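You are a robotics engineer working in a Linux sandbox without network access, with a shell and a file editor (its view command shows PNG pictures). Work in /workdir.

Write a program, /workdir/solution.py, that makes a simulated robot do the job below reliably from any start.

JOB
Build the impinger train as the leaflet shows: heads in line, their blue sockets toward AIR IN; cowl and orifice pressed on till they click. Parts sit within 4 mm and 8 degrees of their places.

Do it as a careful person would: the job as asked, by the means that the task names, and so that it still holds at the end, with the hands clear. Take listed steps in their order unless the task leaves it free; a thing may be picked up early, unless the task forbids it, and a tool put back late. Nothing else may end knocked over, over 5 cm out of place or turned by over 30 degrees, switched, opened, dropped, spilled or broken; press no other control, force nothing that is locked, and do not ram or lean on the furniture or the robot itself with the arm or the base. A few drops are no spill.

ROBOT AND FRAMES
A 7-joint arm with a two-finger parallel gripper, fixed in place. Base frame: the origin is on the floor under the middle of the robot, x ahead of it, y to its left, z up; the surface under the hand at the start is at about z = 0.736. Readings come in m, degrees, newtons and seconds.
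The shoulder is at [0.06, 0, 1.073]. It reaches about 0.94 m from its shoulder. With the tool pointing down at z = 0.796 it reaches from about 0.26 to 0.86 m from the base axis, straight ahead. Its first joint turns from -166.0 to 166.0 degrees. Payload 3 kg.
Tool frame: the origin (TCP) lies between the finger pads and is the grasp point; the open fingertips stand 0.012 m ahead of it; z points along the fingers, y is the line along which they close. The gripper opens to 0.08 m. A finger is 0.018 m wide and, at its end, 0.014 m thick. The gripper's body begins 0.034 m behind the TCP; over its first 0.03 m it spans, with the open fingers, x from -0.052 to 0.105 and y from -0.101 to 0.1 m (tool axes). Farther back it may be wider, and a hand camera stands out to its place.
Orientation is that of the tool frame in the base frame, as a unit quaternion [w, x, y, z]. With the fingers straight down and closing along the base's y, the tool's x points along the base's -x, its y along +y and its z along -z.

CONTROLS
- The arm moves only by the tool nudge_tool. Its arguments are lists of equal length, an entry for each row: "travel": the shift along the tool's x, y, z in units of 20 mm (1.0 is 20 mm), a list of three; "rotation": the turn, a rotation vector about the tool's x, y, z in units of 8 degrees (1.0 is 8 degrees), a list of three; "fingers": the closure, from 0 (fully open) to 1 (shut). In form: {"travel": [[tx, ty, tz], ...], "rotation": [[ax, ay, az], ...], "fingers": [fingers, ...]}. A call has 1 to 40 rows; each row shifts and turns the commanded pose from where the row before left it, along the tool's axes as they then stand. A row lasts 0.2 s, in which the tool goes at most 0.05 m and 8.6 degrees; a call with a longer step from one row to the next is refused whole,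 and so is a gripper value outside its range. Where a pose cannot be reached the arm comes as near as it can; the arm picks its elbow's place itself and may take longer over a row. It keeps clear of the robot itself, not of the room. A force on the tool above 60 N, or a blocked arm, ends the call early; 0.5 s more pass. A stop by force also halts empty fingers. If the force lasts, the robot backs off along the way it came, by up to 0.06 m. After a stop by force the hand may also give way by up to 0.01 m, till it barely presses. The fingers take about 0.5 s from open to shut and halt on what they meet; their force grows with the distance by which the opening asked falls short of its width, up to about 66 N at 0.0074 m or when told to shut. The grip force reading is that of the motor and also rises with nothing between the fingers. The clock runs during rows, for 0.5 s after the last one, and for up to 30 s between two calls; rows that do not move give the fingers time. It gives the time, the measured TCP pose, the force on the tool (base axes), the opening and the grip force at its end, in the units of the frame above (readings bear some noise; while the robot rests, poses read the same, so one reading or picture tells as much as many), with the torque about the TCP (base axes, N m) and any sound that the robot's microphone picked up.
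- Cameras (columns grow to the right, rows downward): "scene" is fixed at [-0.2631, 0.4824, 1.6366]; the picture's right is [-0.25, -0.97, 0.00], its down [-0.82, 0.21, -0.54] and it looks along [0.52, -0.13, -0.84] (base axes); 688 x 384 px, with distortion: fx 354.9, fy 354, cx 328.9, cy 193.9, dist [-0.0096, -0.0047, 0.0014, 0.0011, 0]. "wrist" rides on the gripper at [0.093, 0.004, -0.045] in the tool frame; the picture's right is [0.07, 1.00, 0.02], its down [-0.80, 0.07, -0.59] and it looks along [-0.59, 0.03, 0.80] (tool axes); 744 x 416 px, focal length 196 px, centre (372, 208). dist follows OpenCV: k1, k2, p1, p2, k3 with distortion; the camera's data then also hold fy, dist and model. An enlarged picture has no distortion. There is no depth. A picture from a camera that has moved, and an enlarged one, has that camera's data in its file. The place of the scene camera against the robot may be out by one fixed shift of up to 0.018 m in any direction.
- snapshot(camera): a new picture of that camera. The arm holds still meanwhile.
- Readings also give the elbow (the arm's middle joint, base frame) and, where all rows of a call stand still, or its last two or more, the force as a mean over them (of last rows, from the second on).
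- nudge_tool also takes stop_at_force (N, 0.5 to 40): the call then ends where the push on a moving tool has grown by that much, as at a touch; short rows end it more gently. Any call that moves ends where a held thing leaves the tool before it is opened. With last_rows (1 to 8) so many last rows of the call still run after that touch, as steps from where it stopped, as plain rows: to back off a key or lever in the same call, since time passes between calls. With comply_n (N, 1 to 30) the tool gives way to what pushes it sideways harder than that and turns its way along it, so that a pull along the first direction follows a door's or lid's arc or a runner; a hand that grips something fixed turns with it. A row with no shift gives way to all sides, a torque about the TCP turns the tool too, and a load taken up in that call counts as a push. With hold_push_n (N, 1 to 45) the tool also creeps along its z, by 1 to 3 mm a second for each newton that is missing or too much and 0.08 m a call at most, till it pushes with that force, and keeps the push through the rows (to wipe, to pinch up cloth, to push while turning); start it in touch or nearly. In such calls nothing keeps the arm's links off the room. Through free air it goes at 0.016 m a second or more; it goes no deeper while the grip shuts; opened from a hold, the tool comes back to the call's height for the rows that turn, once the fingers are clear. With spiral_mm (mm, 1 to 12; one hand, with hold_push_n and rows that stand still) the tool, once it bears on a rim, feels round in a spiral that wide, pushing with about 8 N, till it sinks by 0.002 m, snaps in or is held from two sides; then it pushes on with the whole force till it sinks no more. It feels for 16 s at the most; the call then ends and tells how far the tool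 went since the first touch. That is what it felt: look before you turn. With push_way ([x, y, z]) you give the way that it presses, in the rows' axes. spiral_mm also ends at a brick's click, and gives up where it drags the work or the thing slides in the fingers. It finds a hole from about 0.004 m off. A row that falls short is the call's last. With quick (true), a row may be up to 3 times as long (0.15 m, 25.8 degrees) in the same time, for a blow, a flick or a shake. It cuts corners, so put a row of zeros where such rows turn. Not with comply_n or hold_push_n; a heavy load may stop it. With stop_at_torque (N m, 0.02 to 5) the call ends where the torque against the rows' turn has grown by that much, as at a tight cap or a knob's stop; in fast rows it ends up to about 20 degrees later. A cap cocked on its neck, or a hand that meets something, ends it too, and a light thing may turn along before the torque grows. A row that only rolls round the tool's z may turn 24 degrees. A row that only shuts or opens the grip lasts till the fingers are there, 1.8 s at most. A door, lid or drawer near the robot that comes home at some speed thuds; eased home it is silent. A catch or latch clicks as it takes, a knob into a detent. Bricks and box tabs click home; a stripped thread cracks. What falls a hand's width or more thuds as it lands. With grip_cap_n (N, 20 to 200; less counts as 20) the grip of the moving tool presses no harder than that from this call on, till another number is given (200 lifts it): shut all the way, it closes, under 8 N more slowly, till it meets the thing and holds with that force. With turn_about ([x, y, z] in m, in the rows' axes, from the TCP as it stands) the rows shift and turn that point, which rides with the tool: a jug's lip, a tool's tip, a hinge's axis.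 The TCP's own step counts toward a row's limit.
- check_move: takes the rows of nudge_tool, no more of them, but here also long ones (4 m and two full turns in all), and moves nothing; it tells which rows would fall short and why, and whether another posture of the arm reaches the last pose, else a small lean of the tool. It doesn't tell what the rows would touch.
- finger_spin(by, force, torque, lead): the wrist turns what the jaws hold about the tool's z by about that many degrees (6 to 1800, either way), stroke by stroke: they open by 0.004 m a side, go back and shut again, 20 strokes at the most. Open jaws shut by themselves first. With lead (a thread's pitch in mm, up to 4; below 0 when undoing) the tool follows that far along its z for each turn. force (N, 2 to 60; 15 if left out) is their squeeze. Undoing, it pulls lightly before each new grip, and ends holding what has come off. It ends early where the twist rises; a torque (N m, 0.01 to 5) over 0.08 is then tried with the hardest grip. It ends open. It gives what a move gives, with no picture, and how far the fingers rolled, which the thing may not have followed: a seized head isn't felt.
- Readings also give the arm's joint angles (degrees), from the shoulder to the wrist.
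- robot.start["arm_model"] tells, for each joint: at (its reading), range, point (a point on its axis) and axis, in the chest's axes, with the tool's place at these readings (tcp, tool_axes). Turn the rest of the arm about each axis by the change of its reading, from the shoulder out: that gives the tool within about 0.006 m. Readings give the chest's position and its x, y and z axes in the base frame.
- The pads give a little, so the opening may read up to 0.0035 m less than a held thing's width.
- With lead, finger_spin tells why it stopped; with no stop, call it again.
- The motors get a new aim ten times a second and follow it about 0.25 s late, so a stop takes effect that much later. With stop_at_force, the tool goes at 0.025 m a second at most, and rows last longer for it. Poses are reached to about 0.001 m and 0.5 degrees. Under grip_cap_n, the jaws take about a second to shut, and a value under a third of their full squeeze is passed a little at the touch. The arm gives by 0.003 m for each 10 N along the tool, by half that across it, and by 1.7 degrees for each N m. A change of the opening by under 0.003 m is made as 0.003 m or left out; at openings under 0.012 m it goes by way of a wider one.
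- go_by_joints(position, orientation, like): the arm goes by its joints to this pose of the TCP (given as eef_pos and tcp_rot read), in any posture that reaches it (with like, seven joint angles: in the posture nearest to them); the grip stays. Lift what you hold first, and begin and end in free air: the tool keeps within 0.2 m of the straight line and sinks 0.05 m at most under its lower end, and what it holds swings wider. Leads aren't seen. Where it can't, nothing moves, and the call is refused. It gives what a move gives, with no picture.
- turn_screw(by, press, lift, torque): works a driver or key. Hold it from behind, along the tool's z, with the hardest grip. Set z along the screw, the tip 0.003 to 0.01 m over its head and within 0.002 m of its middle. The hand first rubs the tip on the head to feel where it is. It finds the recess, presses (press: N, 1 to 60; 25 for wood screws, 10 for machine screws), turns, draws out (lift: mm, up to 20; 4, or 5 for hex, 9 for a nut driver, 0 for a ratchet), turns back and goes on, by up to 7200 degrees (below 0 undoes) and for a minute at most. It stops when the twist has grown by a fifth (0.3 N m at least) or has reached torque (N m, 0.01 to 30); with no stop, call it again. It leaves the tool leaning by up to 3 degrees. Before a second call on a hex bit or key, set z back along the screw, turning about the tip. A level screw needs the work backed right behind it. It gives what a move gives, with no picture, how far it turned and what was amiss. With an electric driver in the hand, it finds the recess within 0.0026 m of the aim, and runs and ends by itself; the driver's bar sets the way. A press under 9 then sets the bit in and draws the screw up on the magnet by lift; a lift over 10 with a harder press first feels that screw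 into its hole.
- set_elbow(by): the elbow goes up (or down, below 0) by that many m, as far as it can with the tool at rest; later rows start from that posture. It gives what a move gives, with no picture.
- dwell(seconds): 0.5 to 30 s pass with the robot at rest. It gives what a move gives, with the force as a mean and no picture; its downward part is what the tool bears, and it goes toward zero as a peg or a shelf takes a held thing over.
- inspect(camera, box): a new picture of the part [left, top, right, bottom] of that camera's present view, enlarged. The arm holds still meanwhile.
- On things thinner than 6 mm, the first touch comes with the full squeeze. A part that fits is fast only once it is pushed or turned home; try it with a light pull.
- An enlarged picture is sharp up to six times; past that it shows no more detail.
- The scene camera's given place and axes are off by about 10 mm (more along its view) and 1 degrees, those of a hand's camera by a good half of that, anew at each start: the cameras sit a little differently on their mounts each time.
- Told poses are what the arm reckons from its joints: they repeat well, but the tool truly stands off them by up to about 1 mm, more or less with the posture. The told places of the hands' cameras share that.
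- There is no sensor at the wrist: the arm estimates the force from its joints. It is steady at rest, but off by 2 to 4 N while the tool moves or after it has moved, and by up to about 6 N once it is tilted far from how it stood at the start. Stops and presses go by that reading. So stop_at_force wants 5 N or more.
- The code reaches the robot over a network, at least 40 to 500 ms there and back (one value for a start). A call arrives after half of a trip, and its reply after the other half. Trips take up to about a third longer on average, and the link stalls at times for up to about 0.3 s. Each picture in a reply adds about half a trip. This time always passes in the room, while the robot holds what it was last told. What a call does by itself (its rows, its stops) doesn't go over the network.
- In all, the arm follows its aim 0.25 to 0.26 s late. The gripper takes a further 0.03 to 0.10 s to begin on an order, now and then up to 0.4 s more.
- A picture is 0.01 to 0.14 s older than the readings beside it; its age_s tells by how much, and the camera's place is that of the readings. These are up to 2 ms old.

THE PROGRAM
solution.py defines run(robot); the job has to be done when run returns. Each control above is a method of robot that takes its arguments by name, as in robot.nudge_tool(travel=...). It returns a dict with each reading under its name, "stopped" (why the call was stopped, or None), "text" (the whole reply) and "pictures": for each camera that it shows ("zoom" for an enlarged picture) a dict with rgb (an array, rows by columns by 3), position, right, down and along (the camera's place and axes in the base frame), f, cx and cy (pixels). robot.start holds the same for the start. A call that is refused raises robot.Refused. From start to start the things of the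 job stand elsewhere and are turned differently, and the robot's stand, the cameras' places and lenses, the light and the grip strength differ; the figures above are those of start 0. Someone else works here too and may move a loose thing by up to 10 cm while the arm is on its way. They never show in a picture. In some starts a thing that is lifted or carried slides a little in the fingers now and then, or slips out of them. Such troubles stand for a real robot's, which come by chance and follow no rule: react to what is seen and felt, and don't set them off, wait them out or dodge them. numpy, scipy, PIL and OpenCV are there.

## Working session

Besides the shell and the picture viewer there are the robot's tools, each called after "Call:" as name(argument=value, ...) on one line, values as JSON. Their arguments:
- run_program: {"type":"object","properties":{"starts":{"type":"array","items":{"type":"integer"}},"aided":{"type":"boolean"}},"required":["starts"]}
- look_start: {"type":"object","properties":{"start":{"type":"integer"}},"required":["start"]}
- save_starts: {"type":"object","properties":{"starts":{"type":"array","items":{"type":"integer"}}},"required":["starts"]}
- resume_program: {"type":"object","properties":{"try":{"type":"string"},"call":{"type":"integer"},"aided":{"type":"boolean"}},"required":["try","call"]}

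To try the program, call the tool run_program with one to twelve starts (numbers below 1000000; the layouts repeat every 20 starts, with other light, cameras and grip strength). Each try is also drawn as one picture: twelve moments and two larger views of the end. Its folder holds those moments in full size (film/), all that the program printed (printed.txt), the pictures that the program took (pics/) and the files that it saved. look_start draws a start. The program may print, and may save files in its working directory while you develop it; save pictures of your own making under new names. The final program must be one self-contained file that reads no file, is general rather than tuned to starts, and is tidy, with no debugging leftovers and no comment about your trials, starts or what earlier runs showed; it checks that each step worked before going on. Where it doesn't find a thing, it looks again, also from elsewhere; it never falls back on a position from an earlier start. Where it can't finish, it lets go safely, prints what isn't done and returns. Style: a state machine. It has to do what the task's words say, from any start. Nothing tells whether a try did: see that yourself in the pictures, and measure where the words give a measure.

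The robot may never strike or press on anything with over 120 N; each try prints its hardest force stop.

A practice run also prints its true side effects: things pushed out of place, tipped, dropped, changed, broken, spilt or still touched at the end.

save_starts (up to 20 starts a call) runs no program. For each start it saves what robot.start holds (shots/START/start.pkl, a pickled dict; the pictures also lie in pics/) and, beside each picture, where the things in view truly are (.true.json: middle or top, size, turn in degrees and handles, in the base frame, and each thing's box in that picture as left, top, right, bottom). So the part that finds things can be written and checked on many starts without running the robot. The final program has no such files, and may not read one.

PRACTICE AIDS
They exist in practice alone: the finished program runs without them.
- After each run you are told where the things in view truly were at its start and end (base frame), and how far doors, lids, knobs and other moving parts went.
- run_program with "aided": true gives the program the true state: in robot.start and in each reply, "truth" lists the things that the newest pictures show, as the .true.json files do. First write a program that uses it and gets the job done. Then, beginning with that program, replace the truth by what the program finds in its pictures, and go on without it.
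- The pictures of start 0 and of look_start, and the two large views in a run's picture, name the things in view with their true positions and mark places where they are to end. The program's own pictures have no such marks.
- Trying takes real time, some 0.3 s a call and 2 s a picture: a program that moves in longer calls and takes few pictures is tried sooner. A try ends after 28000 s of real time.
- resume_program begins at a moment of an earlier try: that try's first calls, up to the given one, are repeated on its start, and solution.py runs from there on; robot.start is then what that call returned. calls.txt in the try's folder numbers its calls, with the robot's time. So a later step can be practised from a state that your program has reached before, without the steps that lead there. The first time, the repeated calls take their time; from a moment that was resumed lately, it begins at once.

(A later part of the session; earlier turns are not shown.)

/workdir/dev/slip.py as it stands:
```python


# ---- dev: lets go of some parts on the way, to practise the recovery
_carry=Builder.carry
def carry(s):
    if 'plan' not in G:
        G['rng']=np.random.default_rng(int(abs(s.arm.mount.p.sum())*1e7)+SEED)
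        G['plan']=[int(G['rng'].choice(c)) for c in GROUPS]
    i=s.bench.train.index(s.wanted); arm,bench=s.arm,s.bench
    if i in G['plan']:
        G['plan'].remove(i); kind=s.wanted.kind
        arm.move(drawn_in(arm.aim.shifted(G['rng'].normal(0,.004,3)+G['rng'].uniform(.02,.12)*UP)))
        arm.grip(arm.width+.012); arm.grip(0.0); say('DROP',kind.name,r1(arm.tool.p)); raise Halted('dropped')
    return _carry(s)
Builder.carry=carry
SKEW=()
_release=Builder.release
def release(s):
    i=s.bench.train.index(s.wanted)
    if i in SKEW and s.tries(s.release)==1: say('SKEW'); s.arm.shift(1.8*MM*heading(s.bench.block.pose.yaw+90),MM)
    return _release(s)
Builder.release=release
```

```bash
cd /workdir && cat build.sh slip.sh && wc -l dev/p*.py && cat dev/p8_job.py
```

```text
cd /workdir; cat dev/p[0-9]*.py > dev/sol.py
if [ "$1" = spy ]; then cat dev/sol.py dev/spy.py > solution.py; fi
if [ "$1" = final ]; then cp dev/sol.py solution.py; fi
python3 -c "import sys; sys.path.insert(0,'.'); import solution"
# slip.sh SEED GROUPS : spy build with injected drops
cd /workdir; bash build.sh spy; cat dev/slip.py >> solution.py; echo "SEED=$1; GROUPS=$2" >> solution.py; python3 -c "import solution"
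  112 dev/p1_geom.py
  122 dev/p2_view.py
  155 dev/p3_shapes.py
  231 dev/p4_fit.py
  203 dev/p5_arm.py
   71 dev/p6_kit.py
  206 dev/p7_bench.py
  603 dev/p8_job.py
 1703 total


# ---------------------------------------------------------------- handling one part

class Handler:
    """Plans and makes the moves and looks that the states are made of."""
    FEASIBLE = 900

    def __init__(self, robot):
        self.arm = Arm(robot)
        self.bench = Bench()
        self.views = []         # recent close pictures of one thing
        self.wanted = None      # the part of the train that is being fitted,
        self.source = None      # the part that is picked up for it,
        self.gripped = None     # its pose in the tool's frame when the fingers shut,
        self.held = None        # and as last seen, for as long as it is in them
        self.unloaded = 0.0     # the force that is read when nothing is touched

    @property
    def carried(self):
        """Pose of the held part in the base frame."""
        return self.arm.tool @ self.held

    @property
    def askew(self):
        """Whether the part is held so that the hand has to lean far over to set it upright."""
        return self.held.tilt < 148

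    @property
    def hover(self):
        """From the wanted part's seat to where it hangs clear above its socket."""
        return ((self.wanted.kind.length - self.wanted.kind.proud) * self.bench.scale + 0.016) * UP

    def span(self, held):
        """The part's width between the fingers, when it is held like this."""
        kind = self.wanted.kind
        lengthwise = kind is HEAD and abs(held.R[1, 0]) > 0.7
        return (2 * kind.radius if lengthwise else kind.grip_width) * self.bench.scale

    def holds(self):
        """Whether the part is in the fingers, if only by a narrower place to which it has slid."""
        return bool(self.held) and self.span(self.held) / 2 < self.arm.width < self.span(self.held) + 3 * MM

    def hang(self, tool):
        """How far the hand, or what it holds, reaches below the tool's origin."""
        lowest = self.arm.lowest(tool, 0.04)
        if self.held:
            lowest = min(lowest, self.bench.skin(self.wanted.kind.shape, tool @ self.held)[:, 2].min())
        return tool.p[2] - lowest

    def offset(self):
        """From the held part's plug to where that belongs."""
        plug = self.wanted.kind.plug
        return self.bench.at_depth(self.bench.seat(self.wanted), plug) - self.bench.at_depth(self.carried, plug)

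    # -- planning

    def merit(self, tool, opening, obstacles):
        """How good a tool pose is: within reach, then clear of things, then easy on the wrist."""
        room = self.arm.clearance(tool, opening, obstacles) / MM
        in_reach = reachable(tool) and reachable(tool.shifted(0.11 * UP))
        return 800 * in_reach + 200 * (room > 0) + min(room, 12) + 5 * min(room, 0) - abs(polar(tool)[3] - 10) / 60

    def placing(self, held):
        """Merit and tool pose of the best way to bring a part, held like this, to its seat."""
        kind, seat = self.wanted.kind, self.bench.seat(self.wanted)
        obstacles = self.bench.obstacles(but=[self.source, self.wanted] + self.wanted.hosts)
        options = []
        for twist in range(0, 360, 180 if kind is LINK else 15):
            tool = Pose.upright(seat.p, seat.yaw + twist) @ held.inverse()
            merit = self.merit(tool, self.span(held) + SLACK, obstacles)
            options.append((merit + 50 * (kind is HEAD and twist == 0), tool))
        return best(options)

    def grasps(self, part):
        """Tool poses for taking a part; the hand leans only for a stray one, or where it could not reach otherwise."""
        kind, scale = part.kind, self.bench.scale
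        pose = part.pose if part.stray else Pose.upright(part.pose.p, part.pose.yaw)
        floor = self.bench.floor(part)
        spins = range(0, 360, {HEAD: 90, LINK: 180}.get(kind, 10))
        pinches = [Pose.upright(-kind.grip_depth * scale * UP, spin) for spin in spins]
        if kind is LINK and pose.tilt > 30:
            pinches += [Pose(-23 * scale * UP, turn([0, -along, 0])) @ Pose.upright([20.5 * scale, 0, 0], spin)
                        for along in range(0, 181, 30) for spin in (90, 270)]
        leans = range(-180, 180, 5) if part.stray else range(-30, 31, 5) if apart(pose.p, SHOULDER) > 0.77 else [0]
        for pinch, lean in product(pinches, leans):
            tool = Pose(part.pose.out(pinch.p), pose.R @ pinch.R @ tool_axes(0, lean))
            _, pitch, roll = tool_angles(tool.R)
            lift = max(floor + 0.5 * MM - self.arm.lowest(tool, self.span(tool.inverse() @ pose)), 0)
            if not part.stray or (abs(pitch) < 62 and abs(roll) < 40 and lift < 12 * MM):
                failures = sum(tool.angle_to(other) < 25 for other in part.tried)
                yield tool.shifted(lift * UP), abs(lean) / (1 + 4 * part.stray) + abs(roll) + lift / MM + 40 * failures

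    def grasp(self):
        """Merit and tool pose of the best grasp of the source: if possible, one that can go straight to the seat."""
        obstacles = self.bench.surroundings(self.source)
        options = []
        for tool, awkwardness in self.grasps(self.source):
            held = tool.inverse() @ self.source.pose
            merit = self.merit(tool, self.span(held) + SLACK, obstacles)
            options.append((merit - awkwardness - self.span(held) / MM, merit, tool, held))
        if not options:
            raise Halted("no way to take it")
        feasible = [option for option in options if option[1] > self.FEASIBLE] or [best(options)]
        shortlist = sorted(feasible, key=lambda option: -option[0])[:200 if self.source.stray else 4]
        return best((2 * ease + self.prospect(held), merit, tool) for ease, merit, tool, held in shortlist)[1:]

    def prospect(self, held):
        """Merit of seating a part that is held like this; nil if the hand would have to lean too far."""
        return self.placing(held)[0] if held.tilt > 127 and abs(held.R[1, 2]) < 0.3 else 0.0

    def vantage(self, tool):
        """A tool pose over the wanted part; for a link, turned so that the camera sees it from the side."""
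        if self.wanted.kind is not LINK:
            return tool
        side = -60 if polar(tool)[3] > 45 else 60
        turned = Pose(tool.p, turn(side * UP) @ tool.R)
        return turned if self.arm.clearance(turned, self.arm.opening, self.bench.obstacles()) > 0.015 else \
            turned.shifted(0.12 * UP)

    # -- moving

    def travel(self, goal):
        """Up, across over everything that stands on the bench, and down to the goal."""
        arm, bench = self.arm, self.bench
        stops = [arm.aim, goal]
        if min(arm.aim.tilt, goal.tilt) < 155 and arm.aim.angle_to(goal) > 20:
            stops[1:1] = [Pose(pose.p, tool_axes(tool_angles(pose.R)[0])) for pose in stops]
        hang = max(self.hang(pose) for pose in route(*stops))
        tallest = max([bench.top + HEAD.stored * bench.scale] + [part.pose.p[2] for part in bench.built + bench.loose])
        for z in np.arange(0, 0.24, 0.02) + tallest + hang + 0.025:
            high = [drawn_in(Pose(at_height(pose.p, max(z, pose.p[2])), pose.R)) for pose in stops]
            if z > bench.top + 0.4 or min(arm.clearance(pose.shifted((0.012 - hang) * UP * k), 0.04, bench.leaflet)
                                          for pose in route(*high) for k in (0, 1)) > 0.02:
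                break
        self.descend(*high, goal)

    def descend(self, *stops):
        """Goes by the stops; where a part has strayed, the last way down is slow and ends at a touch."""
        if not (self.source and self.source.stray):
            return self.arm.move(*stops)
        self.arm.move(*stops[:-1] or [self.arm.aim])
        if self.arm.feel(stops[-1].p - self.arm.aim.p, 5 * MM, 12.0):
            raise Halted("touched something on the way down")

    def bear(self, miss, done, most):
        """Presses down till done() or with the most force (N), then eases off; miss() is what to make up sideways."""
        arm, push = self.arm, 0.0
        while not done() and push < most and miss()[2] < 7 * MM:
            arm.shift(at_height(0.6 * miss(), -MM), 2 * MM)
            push = arm.force[2] - self.unloaded
        for _ in range(20):
            if push > 3:
                arm.shift(at_height(0.6 * miss(), np.clip(push / 8, 1, 2) * MM), 3 * MM)
                push = (arm.force[2] - self.unloaded) * (miss()[2] > -1.5 * MM or not done())

    def let_go(self):
        """Opens, wide where the pads could catch on the orifice's barb, and backs off."""
        self.arm.grip(self.span(self.held) + (0.036 if self.wanted.kind is ORIFICE else SLACK))
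        self.held = None
        if self.arm.aim.tilt < 148:
            self.arm.shift(at_height(-0.02 * self.arm.aim.R[:, 2], 0), 4 * MM)
        self.arm.shift(0.03 * UP, 5 * MM)

    def put_down(self, tool):
        """Lowers the held part till it touches, about at this tool pose, and lets it go; gives its pose."""
        drop = (self.wanted.kind.length - self.wanted.kind.bare) * self.bench.scale + 0.02
        self.travel(tool.shifted(drop * UP))
        self.arm.feel(-(drop + 0.012) * UP, 3 * MM, 7.0)
        pose = self.carried
        self.let_go()
        return pose

    def rise(self):
        high = Pose(at_height(self.arm.aim.p, SURVEY_HEIGHT), self.arm.aim.R)
        self.arm.move(high, Pose(high.p, tool_axes(tool_angles(high.R)[0])))

    # -- looking

    def see(self, part, reach):
        """Takes a close picture of a part and updates its pose; tells whether it was within reach (mm)."""
        view = self.arm.look(self.bench.skin(self.bench.showing(part), part.pose), (reach + 6) * MM)
        self.views = self.views + [view] if part.kind is LINK else [view]
        return self.bench.refit(part, self.views, reach)

    def examine(self, part):
        """Looks at a part from three sides and updates its whole pose; tells whether it was there."""
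        points = self.bench.skin(self.bench.showing(part), part.pose)
        middle = points.mean(0)
        views = []
        for twist in (-65, 0, 65):
            axes = tool_axes(azimuth(middle) + twist)
            self.travel(drawn_in(self.arm.watching(middle, self.bench.top + 0.36 - middle[2], 15 + abs(twist) / 4, axes)))
            views.append(self.arm.look(points, 0.02))
        return self.bench.resolve(part, views)

    def see_held(self, knocked=False):
        """Measures how the part lies in the fingers: as gripped, slid or, most likely after a knock, swung."""
        kind, scale = self.wanted.kind, self.bench.scale
        view = self.arm.look(self.bench.skin(kind.shape, self.carried), 0.012)
        options = []
        for doubt, rolls, pitches, slides in (
                (0.0, [0], [0], np.zeros(3)),
                (0.04, range(-4, 5, 2), [0], np.mgrid[0:1, -1:2, -4:kind.grip_depth + 12]),
                (0.05 if knocked else 0.25, range(-4, 5, 2), range(-15, 16, 3), np.mgrid[-3:4, -1:2, -4:13])):
            guesses = [view.tool @ Pose(np.zeros(3), turn([roll, pitch, 0])) @ self.gripped
                       for roll, pitch in product(rolls, pitches)]
            shifts = slides.reshape(3, -1).T * MM @ view.tool.R.T
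            guess, _ = best_match(view, kind.shape, guesses, scale, shifts, 0.7 * MM)
            pose, score = fit([view], kind.shape, guess, scale, [0.3, 0.7, 1, 3, 0.3, 2], 1.5, view.tool)
            options.append((score - doubt, pose))
        score, pose = max(options, key=lambda option: option[0])
        if score > 0.3:
            self.held = view.tool.inverse() @ pose

    def see_sockets(self, reach):
        """Adds a picture of what takes the part to the views, and updates the seat from all of them."""
        hosts = self.wanted.hosts
        points = np.vstack([self.bench.skin(self.bench.showing(host), host.pose) for host in hosts])
        self.views.append(self.arm.look(points, 0.012))
        covers = [(self.wanted.kind.shape, self.wanted.pose or self.carried)]
        return all([self.bench.refit(host, self.views, reach, covers) for host in hosts])

    def see_heads_in_line(self):
        """Tells whether the heads that the wanted part was plugged into have stayed in line."""
        if self.wanted.hosts[0].kind is not HEAD:
            return True
        self.views = []
        self.see_sockets(2)
        return not any(self.bench.out_of_line(head) for head in self.wanted.hosts)


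# ---------------------------------------------------------------- the job

class Builder(Handler):
    """The state machine: each state is a method that returns the next one."""
    PATIENCE = 12  # how often a state may be entered for one part
    NUDGES = ((0, 0), (0, 0), (2, 0), (-2, 0), (0, 2), (0, -2), (4, 0), (-4, 0), (2, 2), (-2, -2), (2, -2), (-2, 2))

    def __init__(self, robot):
        super().__init__(robot)
        self.mishaps = (Halted, robot.Refused)
        self.visits = Counter()
        self.sweep = []         # pictures of the whole bench, taken since anything was last handled
        self.last_seen = None   # where the wanted part was last known to be
        self.felt_home = False  # whether it was felt to reach its seat

    def run(self):
        state = self.survey
        while state:
            self.visits[state, self.wanted] += 1
            if self.tries(state) > self.PATIENCE:
                return self.give_up(state)
            try:
                state = state()
            except self.mishaps:
                state = self.recover

    def tries(self, state):
        return self.visits[state, self.wanted]

    @property
    def knocked(self):
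        """Whether the held part may well have swung: it was taken out of place, or has just met a rim."""
        return bool(self.source.stray or self.source.sockets) != bool(self.tries(self.insert) % 2)

    # -- getting to know the bench

    def survey(self):
        """Sweeps the camera over the bench, on another ring each time."""
        arm = self.arm
        radius, first = ((0.40, 95), (0.58, 100), (0.33, 108))[(self.tries(self.survey) - 1) % 3]
        angles = np.linspace(first, 55 - first, max(int(radius / 0.066), 6))
        self.rise()
        arm.opening = arm.opening if self.held else arm.FULL_OPENING
        self.sweep = self.sweep[-16:]
        for angle in angles if azimuth(arm.aim.p) > 27 else angles[::-1]:
            arm.move(from_polar(angle, radius, SURVEY_HEIGHT))
            self.sweep += arm.look_ahead()
< truncated lines 296-335 >
..."""
        bench = self.bench
        if not bench.missing:
            return self.inspect
        if bench.missing[0].clicked:  # it went astray and came back with the part that it is on
            self.wanted = bench.missing[0]
            self.wanted.pose = bench.seat(self.wanted)
            return self.verify
        self.source = min((part for part in bench.loose if part.kind is bench.missing[0].kind),
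                          key=lambda part: apart(part.pose.p, bench.block.pose.p) - part.stray, default=None)
        if self.wanted is not bench.missing[0]:
            self.wanted, self.last_seen = bench.missing[0], (self.source or bench.block).pose.p
        return self.approach if self.source else self.survey

    def approach(self):
        """Comes down over the part in two stages, and looks at each whether it is still there."""
        arm, bench, source = self.arm, self.bench, self.source
        over_top = (source.kind.radius if source.stray else source.kind.grip_depth) * bench.scale * UP
        arm.opening = arm.FULL_OPENING * 0.7
        self.views, self.sweep = [], []
        if not source.stray:
            self.travel(self.vantage(self.grasp()[1].shifted(over_top + 0.08 * UP)))
        if not (self.examine(source) and bench.room_for(source) if source.stray else self.see(source, 16)):
            bench.loose.remove(source)
            bench.mistaken.append(source)
            return self.survey
        merit, grasp = self.grasp()
        self.gripped, self.last_seen = grasp.inverse() @ source.pose, source.pose.p
        if source.stray and (merit < self.FEASIBLE or len(source.tried) > 1) and self.tries(self.drag) < 2:
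            return self.drag
        arm.opening = self.span(self.gripped) + SLACK
        (self.travel if source.stray or source.kind is LINK else arm.move)(grasp.shifted(over_top + 0.07 * UP))
        self.descend(grasp.shifted(over_top + 0.024 * UP))
        return self.pick if self.see(source, 5) or source.stray or self.tries(self.approach) % 3 == 0 else self.approach

    def drag(self):
        """Draws a stray part that the hand has no room to take into the open, with the shut fingertips on it."""
        arm, bench, source = self.arm, self.bench, self.source
        skin, obstacles = bench.skin(source.kind.shape, source.pose), bench.surroundings(source)
        crest = skin[np.argmax(skin[:, 2] - 0.15 * apart(skin, skin.mean(0)))]
        room = KDTree(obstacles[:, :2])
        options = []
        for way in 0.024 * spokes(16):
            gain = sum(min(room.query((skin + share * way)[:, :2])[0].min(), 0.06) for share in (0.2, 0.5, 1)) / MM
            for yaw in range(0, 360, 30):
                tool = Pose(crest + 12 * MM * UP, tool_axes(yaw))
                options.append((gain + min(self.merit(tool.shifted(k * way), 0.0, obstacles) for k in (0, 1)), tool, way))
        _, tool, way = best(options)
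        arm.opening = 0.0
        self.travel(tool.shifted(0.015 * UP))
        arm.feel(-0.02 * UP, 1.5 * MM, 6.0)
        arm.shift(way - 0.5 * MM * UP, 3 * MM)
        arm.shift(0.02 * UP, 4 * MM)
        return self.survey

    def pick(self):
        """Feels its way down round the part and grips it; the opening tells whether it has it."""
        arm, source = self.arm, self.source
        goal = (source.pose @ self.gripped.inverse()).p
        to_floor = goal[2] - self.hang(arm.tool) < self.bench.floor(source) + 2 * MM
        source.tried.append(arm.tool)
        arm.shift(at_height(goal - arm.tool.p, -6 * MM), 3 * MM)
        if arm.feel(goal - arm.tool.p - to_floor * 6 * MM * UP, 1.5 * MM if to_floor else 3 * MM):
            if arm.tool.p[2] - goal[2] > 3 * MM:
                return self.recover
            arm.shift(0.5 * MM * UP, MM)
        arm.grip(0.0)
        self.held = self.gripped = arm.tool.inverse() @ source.pose
        if not self.holds():
            self.held = None
            return self.recover
        self.bench.loose.remove(source)
        return self.lift

    def lift(self):
        """Draws the part straight out of its rack."""
        kind, pose = self.wanted.kind, self.source.pose
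        way = pose.R[:, 2] if 15 < pose.tilt < 65 else UP
        self.arm.shift(((kind.length - kind.bare) * self.bench.scale + 0.015) * way, 6 * MM)
        return self.carry if self.holds() else self.recover

    def set_aside(self):
        """Lays a stray part where there is room to take it by a better grip."""
        bench, kind = self.bench, self.wanted.kind
        obstacles = bench.obstacles()
        places = sorted(((a + b) / 2 for a, b in combinations(bench.known_places, 2)),
                        key=lambda p: abs(apart(p, SHOULDER) - 0.52) / 4 - apart(obstacles, p).min())
        pitch = min(range(-15, 61, 5), key=lambda pitch: abs((Pose(UP, tool_axes(0, pitch)) @ self.held).tilt - 90))
        options = []
        for place, yaw in product(places[:4], range(0, 360, 20)):
            tool = Pose(place, tool_axes(yaw, pitch))
            tool = tool.shifted(place - bench.at_depth(tool @ self.held, kind.length / 2))
            tool.p[2] = bench.top + self.hang(tool)
            leaning = Pose(tool.p, tool_axes(bearing((tool @ self.held).R[:, 2]), 50))
            merit = sum(self.merit(pose, self.span(self.held) + SLACK, obstacles) for pose in (tool, leaning))
            options.append((merit + apart(obstacles, place).min() / MM, tool))
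        pose = self.put_down(best(options)[1])
        bench.loose.append(Part(kind, pose, stray=True))
        self.last_seen = pose.p
        return self.choose

    # -- seating it

    def carry(self):
        """Brings the part to the train, and looks steeply down on its socket."""
        arm, bench = self.arm, self.bench
        if self.source.stray and self.prospect(self.gripped) < self.FEASIBLE:
            return self.set_aside
        tool = self.placing(self.held)[1]
        if self.askew:
            self.travel(tool.shifted(self.hover))
            return self.align
        mouth = bench.at_depth(bench.seat(self.wanted), self.wanted.kind.proud)
        tallest = max(part.pose.p[2] for part in [bench.block] + bench.built + bench.loose
                      if apart(part.pose.p, mouth) < 0.17)
        height = max((tool.R @ arm.camera.p)[2] + self.hang(tool) + tallest + 0.025 - mouth[2], 0.09)
        extent = 0.07 if self.wanted.kind is LINK else 0.03
        lean = max(np.degrees(np.arctan(arm.near_edge(tool.R) + extent / height)), 12.0)
        self.travel(arm.watching(mouth, height, lean, tool.R))
        if not self.holds():
            return self.recover
        self.views = []
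        self.see_held(self.knocked)
        return self.align if self.see_sockets(8) or self.see(bench.block, 3) else self.survey

    def align(self):
        """Hangs the part plumb over its socket, and measures both once more."""
        kind = self.wanted.kind
        for _ in range(3):
            seat = self.bench.seat(self.wanted)
            if kind in (HEAD, LINK):
                tool = self.placing(self.held)[1].shifted(self.hover)
            else:
                tool = Pose.upright(seat.p + self.hover, self.carried.yaw) @ self.held.inverse()
            self.arm.move(Pose(at_height(tool.p, max(tool.p[2], self.arm.aim.p[2])), tool.R), tool)
            if not self.holds():
                return self.recover
            planned = self.held
            self.see_held(self.knocked)
            if np.linalg.norm(planned.R[:, 2] - self.held.R[:, 2]) < np.radians(1.2):
                break
        return self.insert if self.askew or self.see_sockets(3) or self.tries(self.align) > 1 else self.carry

    def insert(self):
        """Lowers the part till it touches; if that is on the rim, it tries again, later a little to each side."""
        arm, kind, scale = self.arm, self.wanted.kind, self.bench.scale
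        entry = (kind.plug - kind.proud) * scale
        forward, sideways = self.NUDGES[(self.tries(self.insert) - 1) % len(self.NUDGES)]
        aside = turn(tool_angles(arm.aim.R)[0] * UP) @ [forward, sideways, 0] * MM
        self.unloaded, arm.heard = arm.force[2], ""
        touched = any(arm.feel(self.offset() + aside + (entry + gap * MM) * UP, 3 * MM) for gap in (10, 5, 1.5))
        for height, step in ((entry - 4 * MM, MM), (3 * MM, 3 * MM), (-6 * MM, MM)):
            way = self.offset()[2] + height
            touched = touched or (way < 0 and arm.feel(way * UP, step, 7.0))
        if not self.holds():
            return self.recover
        if "snap" in arm.heard or (touched and self.offset()[2] > -min(entry - 3.5 * MM, 9 * MM)):
            return self.press
        arm.shift(max((self.offset() + self.hover)[2], 0.005) * UP, 4 * MM)
        return self.carry

    def press(self):
        """Pushes the part the rest of the way: gently if it sticks, firmly if it has to click."""
        part = self.wanted
        if part.kind in CLICKING and self.held.tilt > 145:
            if part.hosts[0].pose.tilt > 2.5:
                self.bench.stand_up(part)
            self.bear(self.offset, lambda: "snap" in self.arm.heard, 48)
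        else:
            self.bear(self.offset, lambda: self.offset()[2] > -2 * MM, 14)
        part.clicked = "snap" in self.arm.heard
        return self.release

    def release(self):
        part = self.wanted
        self.felt_home = part.clicked or abs(self.offset()[2]) < 2.5 * MM
        part.pose = Pose.upright(self.bench.seat(part).p, self.carried.yaw)
        self.let_go()
        return self.verify

    def verify(self):
        """Looks whether the part stayed in its seat; in doubt, from three more sides."""
        arm, bench, part = self.arm, self.bench, self.wanted
        expected, self.last_seen, self.views = part.pose, part.pose.p, []
        hand_upright = arm.aim.tilt > 158
        if hand_upright:
            arm.opening = arm.FULL_OPENING * 0.7
            arm.move(self.vantage(arm.aim.shifted(0.05 * UP)))
        if not (hand_upright and self.see(part, 6) and bench.seated(part) and part.pose.tilt < 3.5):
            part.pose = expected
            seen = self.examine(part)
            if not seen and part.kind in CLICKING and not self.examine(part.hosts[0]):
                part.pose = part.hosts[0].pose = None
                return self.choose
            if not (bench.seated(part) if seen else self.felt_home) and not part.clicked:
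                bench.loose += [Part(part.kind, part.pose, part.sockets)] if seen else []
                part.pose = None
                return self.choose if seen else self.survey
        leaning = part.kind in WOBBLY + CLICKING and part.pose.tilt > 3.5
        if (leaning or not self.see_heads_in_line()) and self.tries(self.straighten) < 3:
            return self.straighten
        if part.kind in CLICKING and not part.clicked and self.tries(self.push_home) < 2:
            return self.push_home
        return self.choose

    def straighten(self):
        """Pinches a part where it ought to stand, which sets it upright and turns its heads into line."""
        arm, bench, part = self.arm, self.bench, self.wanted
        leaning = part.pose.tilt > 3.5 and part.kind is not LINK
        yaw = bearing(part.pose.R[:, 2]) + 90 if leaning else bench.block.pose.yaw
        bench.stand_up(part)
        arm.opening, obstacles = part.kind.grip_width * bench.scale + 0.04, bench.obstacles(but=[part])
        tools = {side: Pose(bench.at_depth(part.pose, part.kind.grip_depth), tool_axes(yaw + side))
                 for side in range(0, 360, 180 if part.kind is LINK else 30)}
        _, tool = best((self.merit(tool, arm.opening, obstacles) - abs(wrap(side, 180)), tool)
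                       for side, tool in tools.items())
        self.travel(tool.shifted(0.04 * UP))
        arm.feel(tool.p - arm.tool.p, 3 * MM)
        for gap in (24, 18, 12, 6, 0):
            arm.grip(part.kind.grip_width * bench.scale + gap * MM)
        arm.grip(arm.opening + 0.036)
        arm.shift(0.03 * UP, 5 * MM)
        return self.verify

    def push_home(self):
        """Presses with the fingertips on a part that has not clicked yet."""
        arm, part = self.arm, self.wanted
        tool = self.placing(Pose(12 * MM * UP, TOOL_DOWN))[1]
        arm.opening = max(part.kind.grip_width * self.bench.scale - 18 * MM, 0.0)
        self.travel(tool.shifted(0.02 * UP))
        arm.shift(at_height(tool.p - arm.tool.p, -0.01), 3 * MM)
        self.unloaded, arm.heard = arm.force[2], ""
        arm.feel(tool.p - arm.tool.p - 3 * MM * UP, MM, 7.0)
        self.bear(lambda: tool.p - arm.tool.p, lambda: "snap" in arm.heard, 50)
        part.clicked = "snap" in arm.heard
        arm.shift(0.012 * UP, 4 * MM)
        return self.verify

    # -- mishaps and the end

    def recover(self):
        """Backs off after a touch or a slip; a part that is lost is looked for, first in its seat if that is near."""
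        arm, bench = self.arm, self.bench
        if self.holds():
            arm.move(arm.aim.shifted(0.02 * UP))
            return self.carry
        lost, self.held = self.held and self.carried, None
        self.last_seen = lost.p if lost else self.last_seen
        arm.grip(max(arm.opening, arm.width + 8 * MM))
        arm.move(arm.aim.shifted(0.04 * UP))
        if lost and apart(lost.p, bench.seat(self.wanted).p) < 0.015:
            self.wanted.pose, self.felt_home = Pose.upright(bench.seat(self.wanted).p, lost.yaw), False
        if self.wanted and self.wanted.pose:
            return self.verify
        return self.choose if self.source in bench.loose else self.survey

    def inspect(self):
        """Lets the train settle, then checks that its two wobbly ends still stand upright."""
        self.rise()
        self.arm.rest(10)
        for part in self.bench.train[-2:]:
            self.wanted, self.felt_home, host = part, True, part.hosts[0]
            if not self.examine(host):
                return self.verify
            if host.pose.tilt > 3.5 and self.tries(self.straighten) < 4:
                part.pose = host.pose @ Pose(part.kind.proud * self.bench.scale * UP)
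                return self.straighten
        return self.finish

    def finish(self):
        self.rise()
        silent = [part.kind.name for part in self.bench.train if part.kind in CLICKING and not part.clicked]
        print(f"Not done: no click from the {' and the '.join(silent)}." if silent else "The impinger train is built.")

    def give_up(self, state):
        """Puts a held part back where it came from, clears the hand and tells what is left."""
        for step in (lambda: self.holds() and self.put_down(self.source.pose @ self.held.inverse()), self.rise):
            with suppress(*self.mishaps):
                step()
        left = ", ".join(part.kind.name for part in self.bench.missing) or "the last check"
        print(f"Not done: {left}. The step '{state.__name__}' kept failing.")


def run(robot):
    Builder(robot).run()
```

```bash
cd /workdir && cat dev/p6_kit.py dev/p7_bench.py
```

```text
# ---------------------------------------------------------------- the kit

def rests(*attitudes):
    """Each (tilt, turn about its axis) of a part that lies about, on the bench, on the holder and on the block."""
    return tuple((tilt, spin, ledge) for tilt, spin in attitudes for ledge in (0, 18, 42))


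LEANING_IN_STAND = tuple((53, spin, 65) for spin in range(0, 360, 30))


@dataclass(frozen=True, eq=False)
class Kind:
    """A sort of part, in nominal mm; depths count down from its top."""
    name: str
    shape: Shape
    tint: str             # the colour that gives it away,
    tint_depth: float     # and where that is
    radius: float         # how far it reaches out from its axis
    length: float
    stored: float         # height of its top over the bench where it is kept,
    bare: float           # and how much of it shows there
    proud: float          # how much of it stands out of the part that takes it
    plug: float           # depth of the end that has to fit
    grip_depth: float
    grip_width: float
    least: float          # the likeness from which a close look at it is believed
    period: float = 0.0   # the turn after which it looks the same; 0 if it is round
    rests: tuple = rests((0, 0), (90, 0), (180, 0))


BOTTLE = Kind("bottle", BOTTLE_SHAPE, "pale", 48, 18, 96, 96, 96, 61.5, 96, 7, 30, 0.35,
              rests=rests((0, 0), (90, 0)))
HEAD = Kind("head", HEAD_SHAPE, "red", 7, 21, 120, 132, 36, 36, 54, 14, 17, 0.55, period=360,
            rests=rests((0, 0), (79, 0), (90, 90), (79, 180), (90, 270)) + LEANING_IN_STAND)
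LINK = Kind("link", LINK_SHAPE, "amber", 4, 25, 47.7, 51.7, 33.7, 33.7, 47.7, 2, 8, 0.45, period=180,
            rests=rests((0, 0), (90, 90)))
TUBE = Kind("drying tube", TUBE_SHAPE, "red", 5, 10, 77, 81, 63, 63, 77, 9, 20, 0.55)
CASSETTE = Kind("cassette", CASSETTE_SHAPE, "blue", 14, 15, 49, 53, 35, 35, 49, 13, 29, 0.55)
ORIFICE = Kind("orifice", ORIFICE_SHAPE, "amber", 18, 8, 35, 44, 26, 26, 35, 0, 8, 0.42, period=60)
COWL = Kind("cowl", COWL_SHAPE, "blue", 7, 15, 30, 48, 30, 23, 30, 9, 30, 0.55)
BLOCK = Kind("cooling block", BLOCK_SHAPE, "pale", 0, 42, 42, 42, 42, 42, 0, 0, 0, 0.45, period=360)
CLICKING = (COWL, ORIFICE)
WOBBLY = (TUBE, CASSETTE)


@dataclass(eq=False)
class Part:
    """A part and its pose. One of the train has its sockets, as (part, x), and a pose once it is in."""
    kind: Kind
    pose: Pose = None
    sockets: list = field(default_factory=list)
    stray: bool = False     # neither in the train nor where it is kept
    clicked: bool = False
    tried: list = field(default_factory=list)  # the grasps that have been tried on it

    @property
    def hosts(self):
        return [host for host, _ in self.sockets]


def plan_train(block):
    """The parts of the train in the leaflet's order."""
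    bottles = [Part(BOTTLE, sockets=[(block, x)]) for x in WELLS]
    heads = [Part(HEAD, sockets=[(bottle, 0.0)]) for bottle in bottles]
    links = [Part(LINK, sockets=[(a, SOCKET), (b, -SOCKET)]) for a, b in zip(heads, heads[1:])]
    tube = Part(TUBE, sockets=[(heads[-1], SOCKET)])
    cassette = Part(CASSETTE, sockets=[(heads[0], -SOCKET)])
    ends = [tube, cassette, Part(COWL, sockets=[(cassette, 0.0)]), Part(ORIFICE, sockets=[(tube, 0.0)])]
    return bottles[::-1] + heads[::-1] + links + ends


# ---------------------------------------------------------------- what is known of the bench

WORK_AREA = at_height(SHOULDER, 0) + level_grid(0.9, 0.9, 2.5 * MM)
WORK_AREA = WORK_AREA[(np.abs(apart(WORK_AREA, SHOULDER) - 0.56) < 0.34) & (WORK_AREA[:, 0] > -0.25)]


class Bench:
    """Where things are, as last seen."""

    def __init__(self):
        self.block = Part(BLOCK)
        self.train = plan_train(self.block)
        self.loose = []
        self.mistaken = []      # parts that a closer look did not bear out
        self.scale = None
        self.leaflet = np.zeros((0, 3))
        self.racks = np.zeros((0, 3))
        self.known_places = []  # where things have stood, so that there is bench between them

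    @property
    def top(self):
        return self.block.pose.p[2] - BLOCK.length * self.scale

    @property
    def built(self):
        return [part for part in self.train if part.pose]

    @property
    def missing(self):
        return [part for part in self.train if not part.pose]

    def at_depth(self, pose, depth):
        return pose.out(-depth * self.scale * UP)

    def skin(self, shape, pose):
        return pose.out(shape.skin * self.scale)

    def floor(self, part):
        return self.skin(part.kind.shape, part.pose)[:, 2].min()

    def showing(self, part):
        """The piece of a part's shape that stands out of its socket or rack."""
        if part.stray:
            return part.kind.shape
        if part.sockets:
            return part.kind.shape.above(-4 if part.kind is BOTTLE else -part.kind.proud)
        return part.kind.shape.above(-part.kind.bare)

    def obstacles(self, but=()):
        skins = [self.skin(part.kind.shape, part.pose) for part in self.built + self.loose if part not in but]
        return np.vstack([self.leaflet, self.racks, self.block.pose.out(BLOCK_TOP * self.scale)] + skins)

    def surroundings(self, part):
        """The obstacles round a part, filled in down to the level on which it rests."""
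        tops = self.obstacles(but=[part])
        near = tops[apart(tops, part.pose.p) < 0.13][::2]
        points = np.vstack([tops] + [near - drop * UP for drop in (0.012, 0.024, 0.036) if part.stray])
        return points[points[:, 2] > self.floor(part) + 3 * MM]

    def covers(self, part):
        """What may stand in front of a part."""
        reach = 0.2 if part is self.block else 0.1
        return [(other.kind.shape, other.pose) for other in self.built + self.loose
                if other is not part and apart(other.pose.p, part.pose.p) < reach]

    def seat(self, part):
        """The pose in which a part of the train belongs."""
        mouths = [host.pose.out([x * self.scale, 0, 0]) for host, x in part.sockets]
        yaw = bearing(mouths[1] - mouths[0]) if len(mouths) > 1 else self.block.pose.yaw
        return Pose.upright(np.mean(mouths, 0) + part.kind.proud * self.scale * UP, yaw)

    def seated(self, part):
        """Whether a part of the train, as last seen, is down in its socket and turned as it should be."""
        kind, seat = part.kind, self.seat(part)
        depth = LINK_SPAN if kind is LINK else kind.proud
        gap = np.linalg.norm(self.at_depth(part.pose, depth) - self.at_depth(seat, depth))
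        turned = kind in (HEAD, LINK) and abs(wrap(part.pose.yaw - seat.yaw, kind.period)) > 4.5
        return gap < 3 * MM and not turned and (part.pose.tilt < 5 or kind not in (BOTTLE, HEAD))

    def plumbed(self, part):
        """A part's pose, set upright about the place where its socket holds it."""
        depth = part.kind.plug - 7
        return Pose.upright(self.at_depth(part.pose, depth) + depth * self.scale * UP, part.pose.yaw)

    def out_of_line(self, head):
        return abs(wrap(head.pose.yaw - self.block.pose.yaw)) > 3.5

    def stand_up(self, part):
        """Notes that a part of the train has been set upright and in line, and with it what gives way under it."""
        for host in part.hosts:
            if host.kind is HEAD:
                host.pose = Pose.upright(host.pose.p, self.block.pose.yaw)
            elif host.kind in WOBBLY:
                self.stand_up(host)
        if part.pose:
            part.pose = Pose.upright(self.seat(part).p, self.seat(part).yaw if part.kind is LINK else part.pose.yaw)

    def follow_block(self, views):
        """If the block has been moved, moves what is known of it and of the train along."""
        spotted = spot_block(views, self.block.pose.p[2], 0.35)
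        if spotted and abs(spotted[1] / self.scale - 1) < 0.03:
            change = spotted[0] @ self.block.pose.inverse()
            corners = self.skin(BLOCK_SHAPE, self.block.pose)
            if apart(change.out(corners), corners).max() > 5 * MM:
                for part in [self.block] + self.built:
                    part.pose = change @ part.pose

    def sightings(self, views, kind, shape, attitude, height, area, count):
        """Likely (pose, likeness) of a part in an attitude, with its tinted spot so high above the area's points."""
        spots = area * [1, 1, 0] + (self.top + height * self.scale) * UP
        reach = (15 if kind in (HEAD, CASSETTE, COWL) else 2) * self.scale
        spots = spots[sum(view.tinted_near(kind.tint, spots, reach) for view in views) > 1]
        period = (kind.period or 1) if abs(attitude[2, 2]) > 0.9 else 360
        postures = [Pose(np.zeros(3), turn(yaw * UP) @ attitude) @ Pose(kind.tint_depth * self.scale * UP)
                    for yaw in np.arange(0, period, 12)]
        return search(views, shape, postures, spots, self.scale, count)

    def strays(self, views, kind, near, reach):
        """Likely (likeness, part) of a part that has come to rest anyhow, within reach of a point."""
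        area = WORK_AREA[apart(WORK_AREA, near) < reach]
        for tilt, spin, ledge in kind.rests:
            attitude = turn([0, tilt, 0]) @ turn(spin * UP)
            height = ledge - ((kind.shape.skin + kind.tint_depth * UP) @ attitude[2]).min()
            for pose, score in self.sightings(views, kind, kind.shape, attitude, height, area, 6):
                if score > 0.3:
                    yield score - 0.05, Part(kind, pose, stray=True)

    def spot_loose(self, views, lost=None, strays=()):
        """Finds the parts that are still to be fitted; tells whether all were. Only a lost kind is not remembered."""
        needed = Counter(part.kind for part in self.missing)
        candidates = list(strays) + [(0.0, part) for part in self.loose if part.kind is not lost]
        for kind, count in needed.items():
            found = self.sightings(views, kind, kind.shape.above(-kind.bare), np.eye(3), kind.stored - kind.tint_depth,
                                   WORK_AREA, count + 8)
            least = 0.35 if kind is ORIFICE else 0.42
            candidates += [(score, Part(kind, pose)) for pose, score in found if score > least]
        self.loose = []
        for _, part in sorted(candidates, key=lambda candidate: -candidate[0]):
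            if needed[part.kind] and self.room_for(part) and not self.ruled_out(part):
                needed[part.kind] -= 1
                self.loose.append(part)
        kept = [part for part in self.loose if not part.stray]
        self.known_places = self.known_places or [part.pose.p for part in kept]
        self.racks = np.vstack([self.racks] + [
            self.at_depth(part.pose, part.kind.bare) + radius * self.scale * spokes(radius)
            for part in kept if part.kind is not BOTTLE for radius in (12, 24, 36)])
        return not any(needed.values())

    def room_for(self, part):
        """Whether a sighting is clear of the things that are known already."""
        others = [other for other in self.loose + self.built if other is not part]
        if any(other.kind is part.kind and apart(other.pose.p, part.pose.p) < 20 * MM for other in others):
            return False
        taken = np.vstack([self.leaflet] + [np.vstack([other.pose.p, self.skin(other.kind.shape, other.pose)])
                                            for other in others if other.kind is part.kind or not other.stray])
        gaps = (taken - self.at_depth(part.pose, part.kind.tint_depth)) * [1, 1, part.stray]
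        return np.linalg.norm(gaps, axis=1).min(initial=1) > (6 if part.stray else 12) * self.scale

    def ruled_out(self, part):
        """Whether closer looks have twice failed to find this sighting."""
        return sum(other.kind is part.kind and np.linalg.norm(other.pose.p - part.pose.p) < 10 * MM
                   and abs(other.pose.tilt - part.pose.tilt) < 5 for other in self.mistaken) > (not part.stray)

    def refit(self, part, views, reach, covers=()):
        """Updates a part's pose, at its height and within reach (mm) of the old one; tells whether it was there."""
        least = 0.35 if covers else part.kind.least
        shape, covers = self.showing(part), self.covers(part) + list(covers)
        wobbly = not part.stray and (part.kind in WOBBLY or bool(part.sockets) and part.kind in CLICKING)
        foot = Pose(self.at_depth(part.pose, part.kind.plug - 7))
        rest = foot.inverse() @ (part.pose if part.stray else self.plumbed(part))
        leans = level_grid(8, 8, 4) if wobbly else np.zeros((1, 3))
        twists = (-12, 0, 12) if part.kind in (HEAD, ORIFICE) else (0,)
        guesses = [foot @ Pose(np.zeros(3), turn(lean + twist * UP)) @ rest for lean in leans for twist in twists]
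        grain = max(reach / 12, 0.6)
        guess, _ = best_match(views[-1], shape, guesses, self.scale, level_grid(reach, reach, grain) * MM,
                              0.7 * grain * MM, covers)
        lean = 3 if wobbly else 0 if part.kind is BLOCK else 0.2
        pose, score = fit_either(views, shape, part.pose, guess, self.scale,
                                 [3, 3, 0.1, lean, lean, 4 * bool(part.kind.period or part.stray)], foot, covers)
        if score > least:
            part.pose = pose
        return score > least

    def resolve(self, part, views):
        """Fits a part's whole pose to views from several sides; tells whether it was there."""
        shape, covers = self.showing(part), self.covers(part)
        swings = [np.mgrid[-1:2, -1:2, -1:2].reshape(3, -1).T * [10, 10, 5]]
        if part.stray:
            swings += [np.arange(15, 360, 15)[:, None] * axis for axis in (UP, part.pose.R[:, 2])]
            swings += [level_grid(45, 45, 15)]
        pose, score = part.pose, -1.0
        for _ in range(4):
            start, middle = pose, Pose(pose.out(shape.skin.mean(0) * self.scale))
            guesses = [[middle @ Pose(np.zeros(3), turn(swing)) @ middle.inverse() @ start for swing in group]
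                       for group in swings]
            for guess in [start] + [g for group in guesses for g in likeliest(views, shape, group, self.scale, covers)]:
                fitted, likeness = fit(views, shape, guess, self.scale, [2, 2, 2, 4, 4, 4], 2.5, middle, covers)
                if likeness > score + 0.02:
                    pose, score = fitted, likeness
            if score > 0.7 or pose is start:
                break
        if score > part.kind.least + 0.04:
            part.pose = pose
        return part.pose is pose
```

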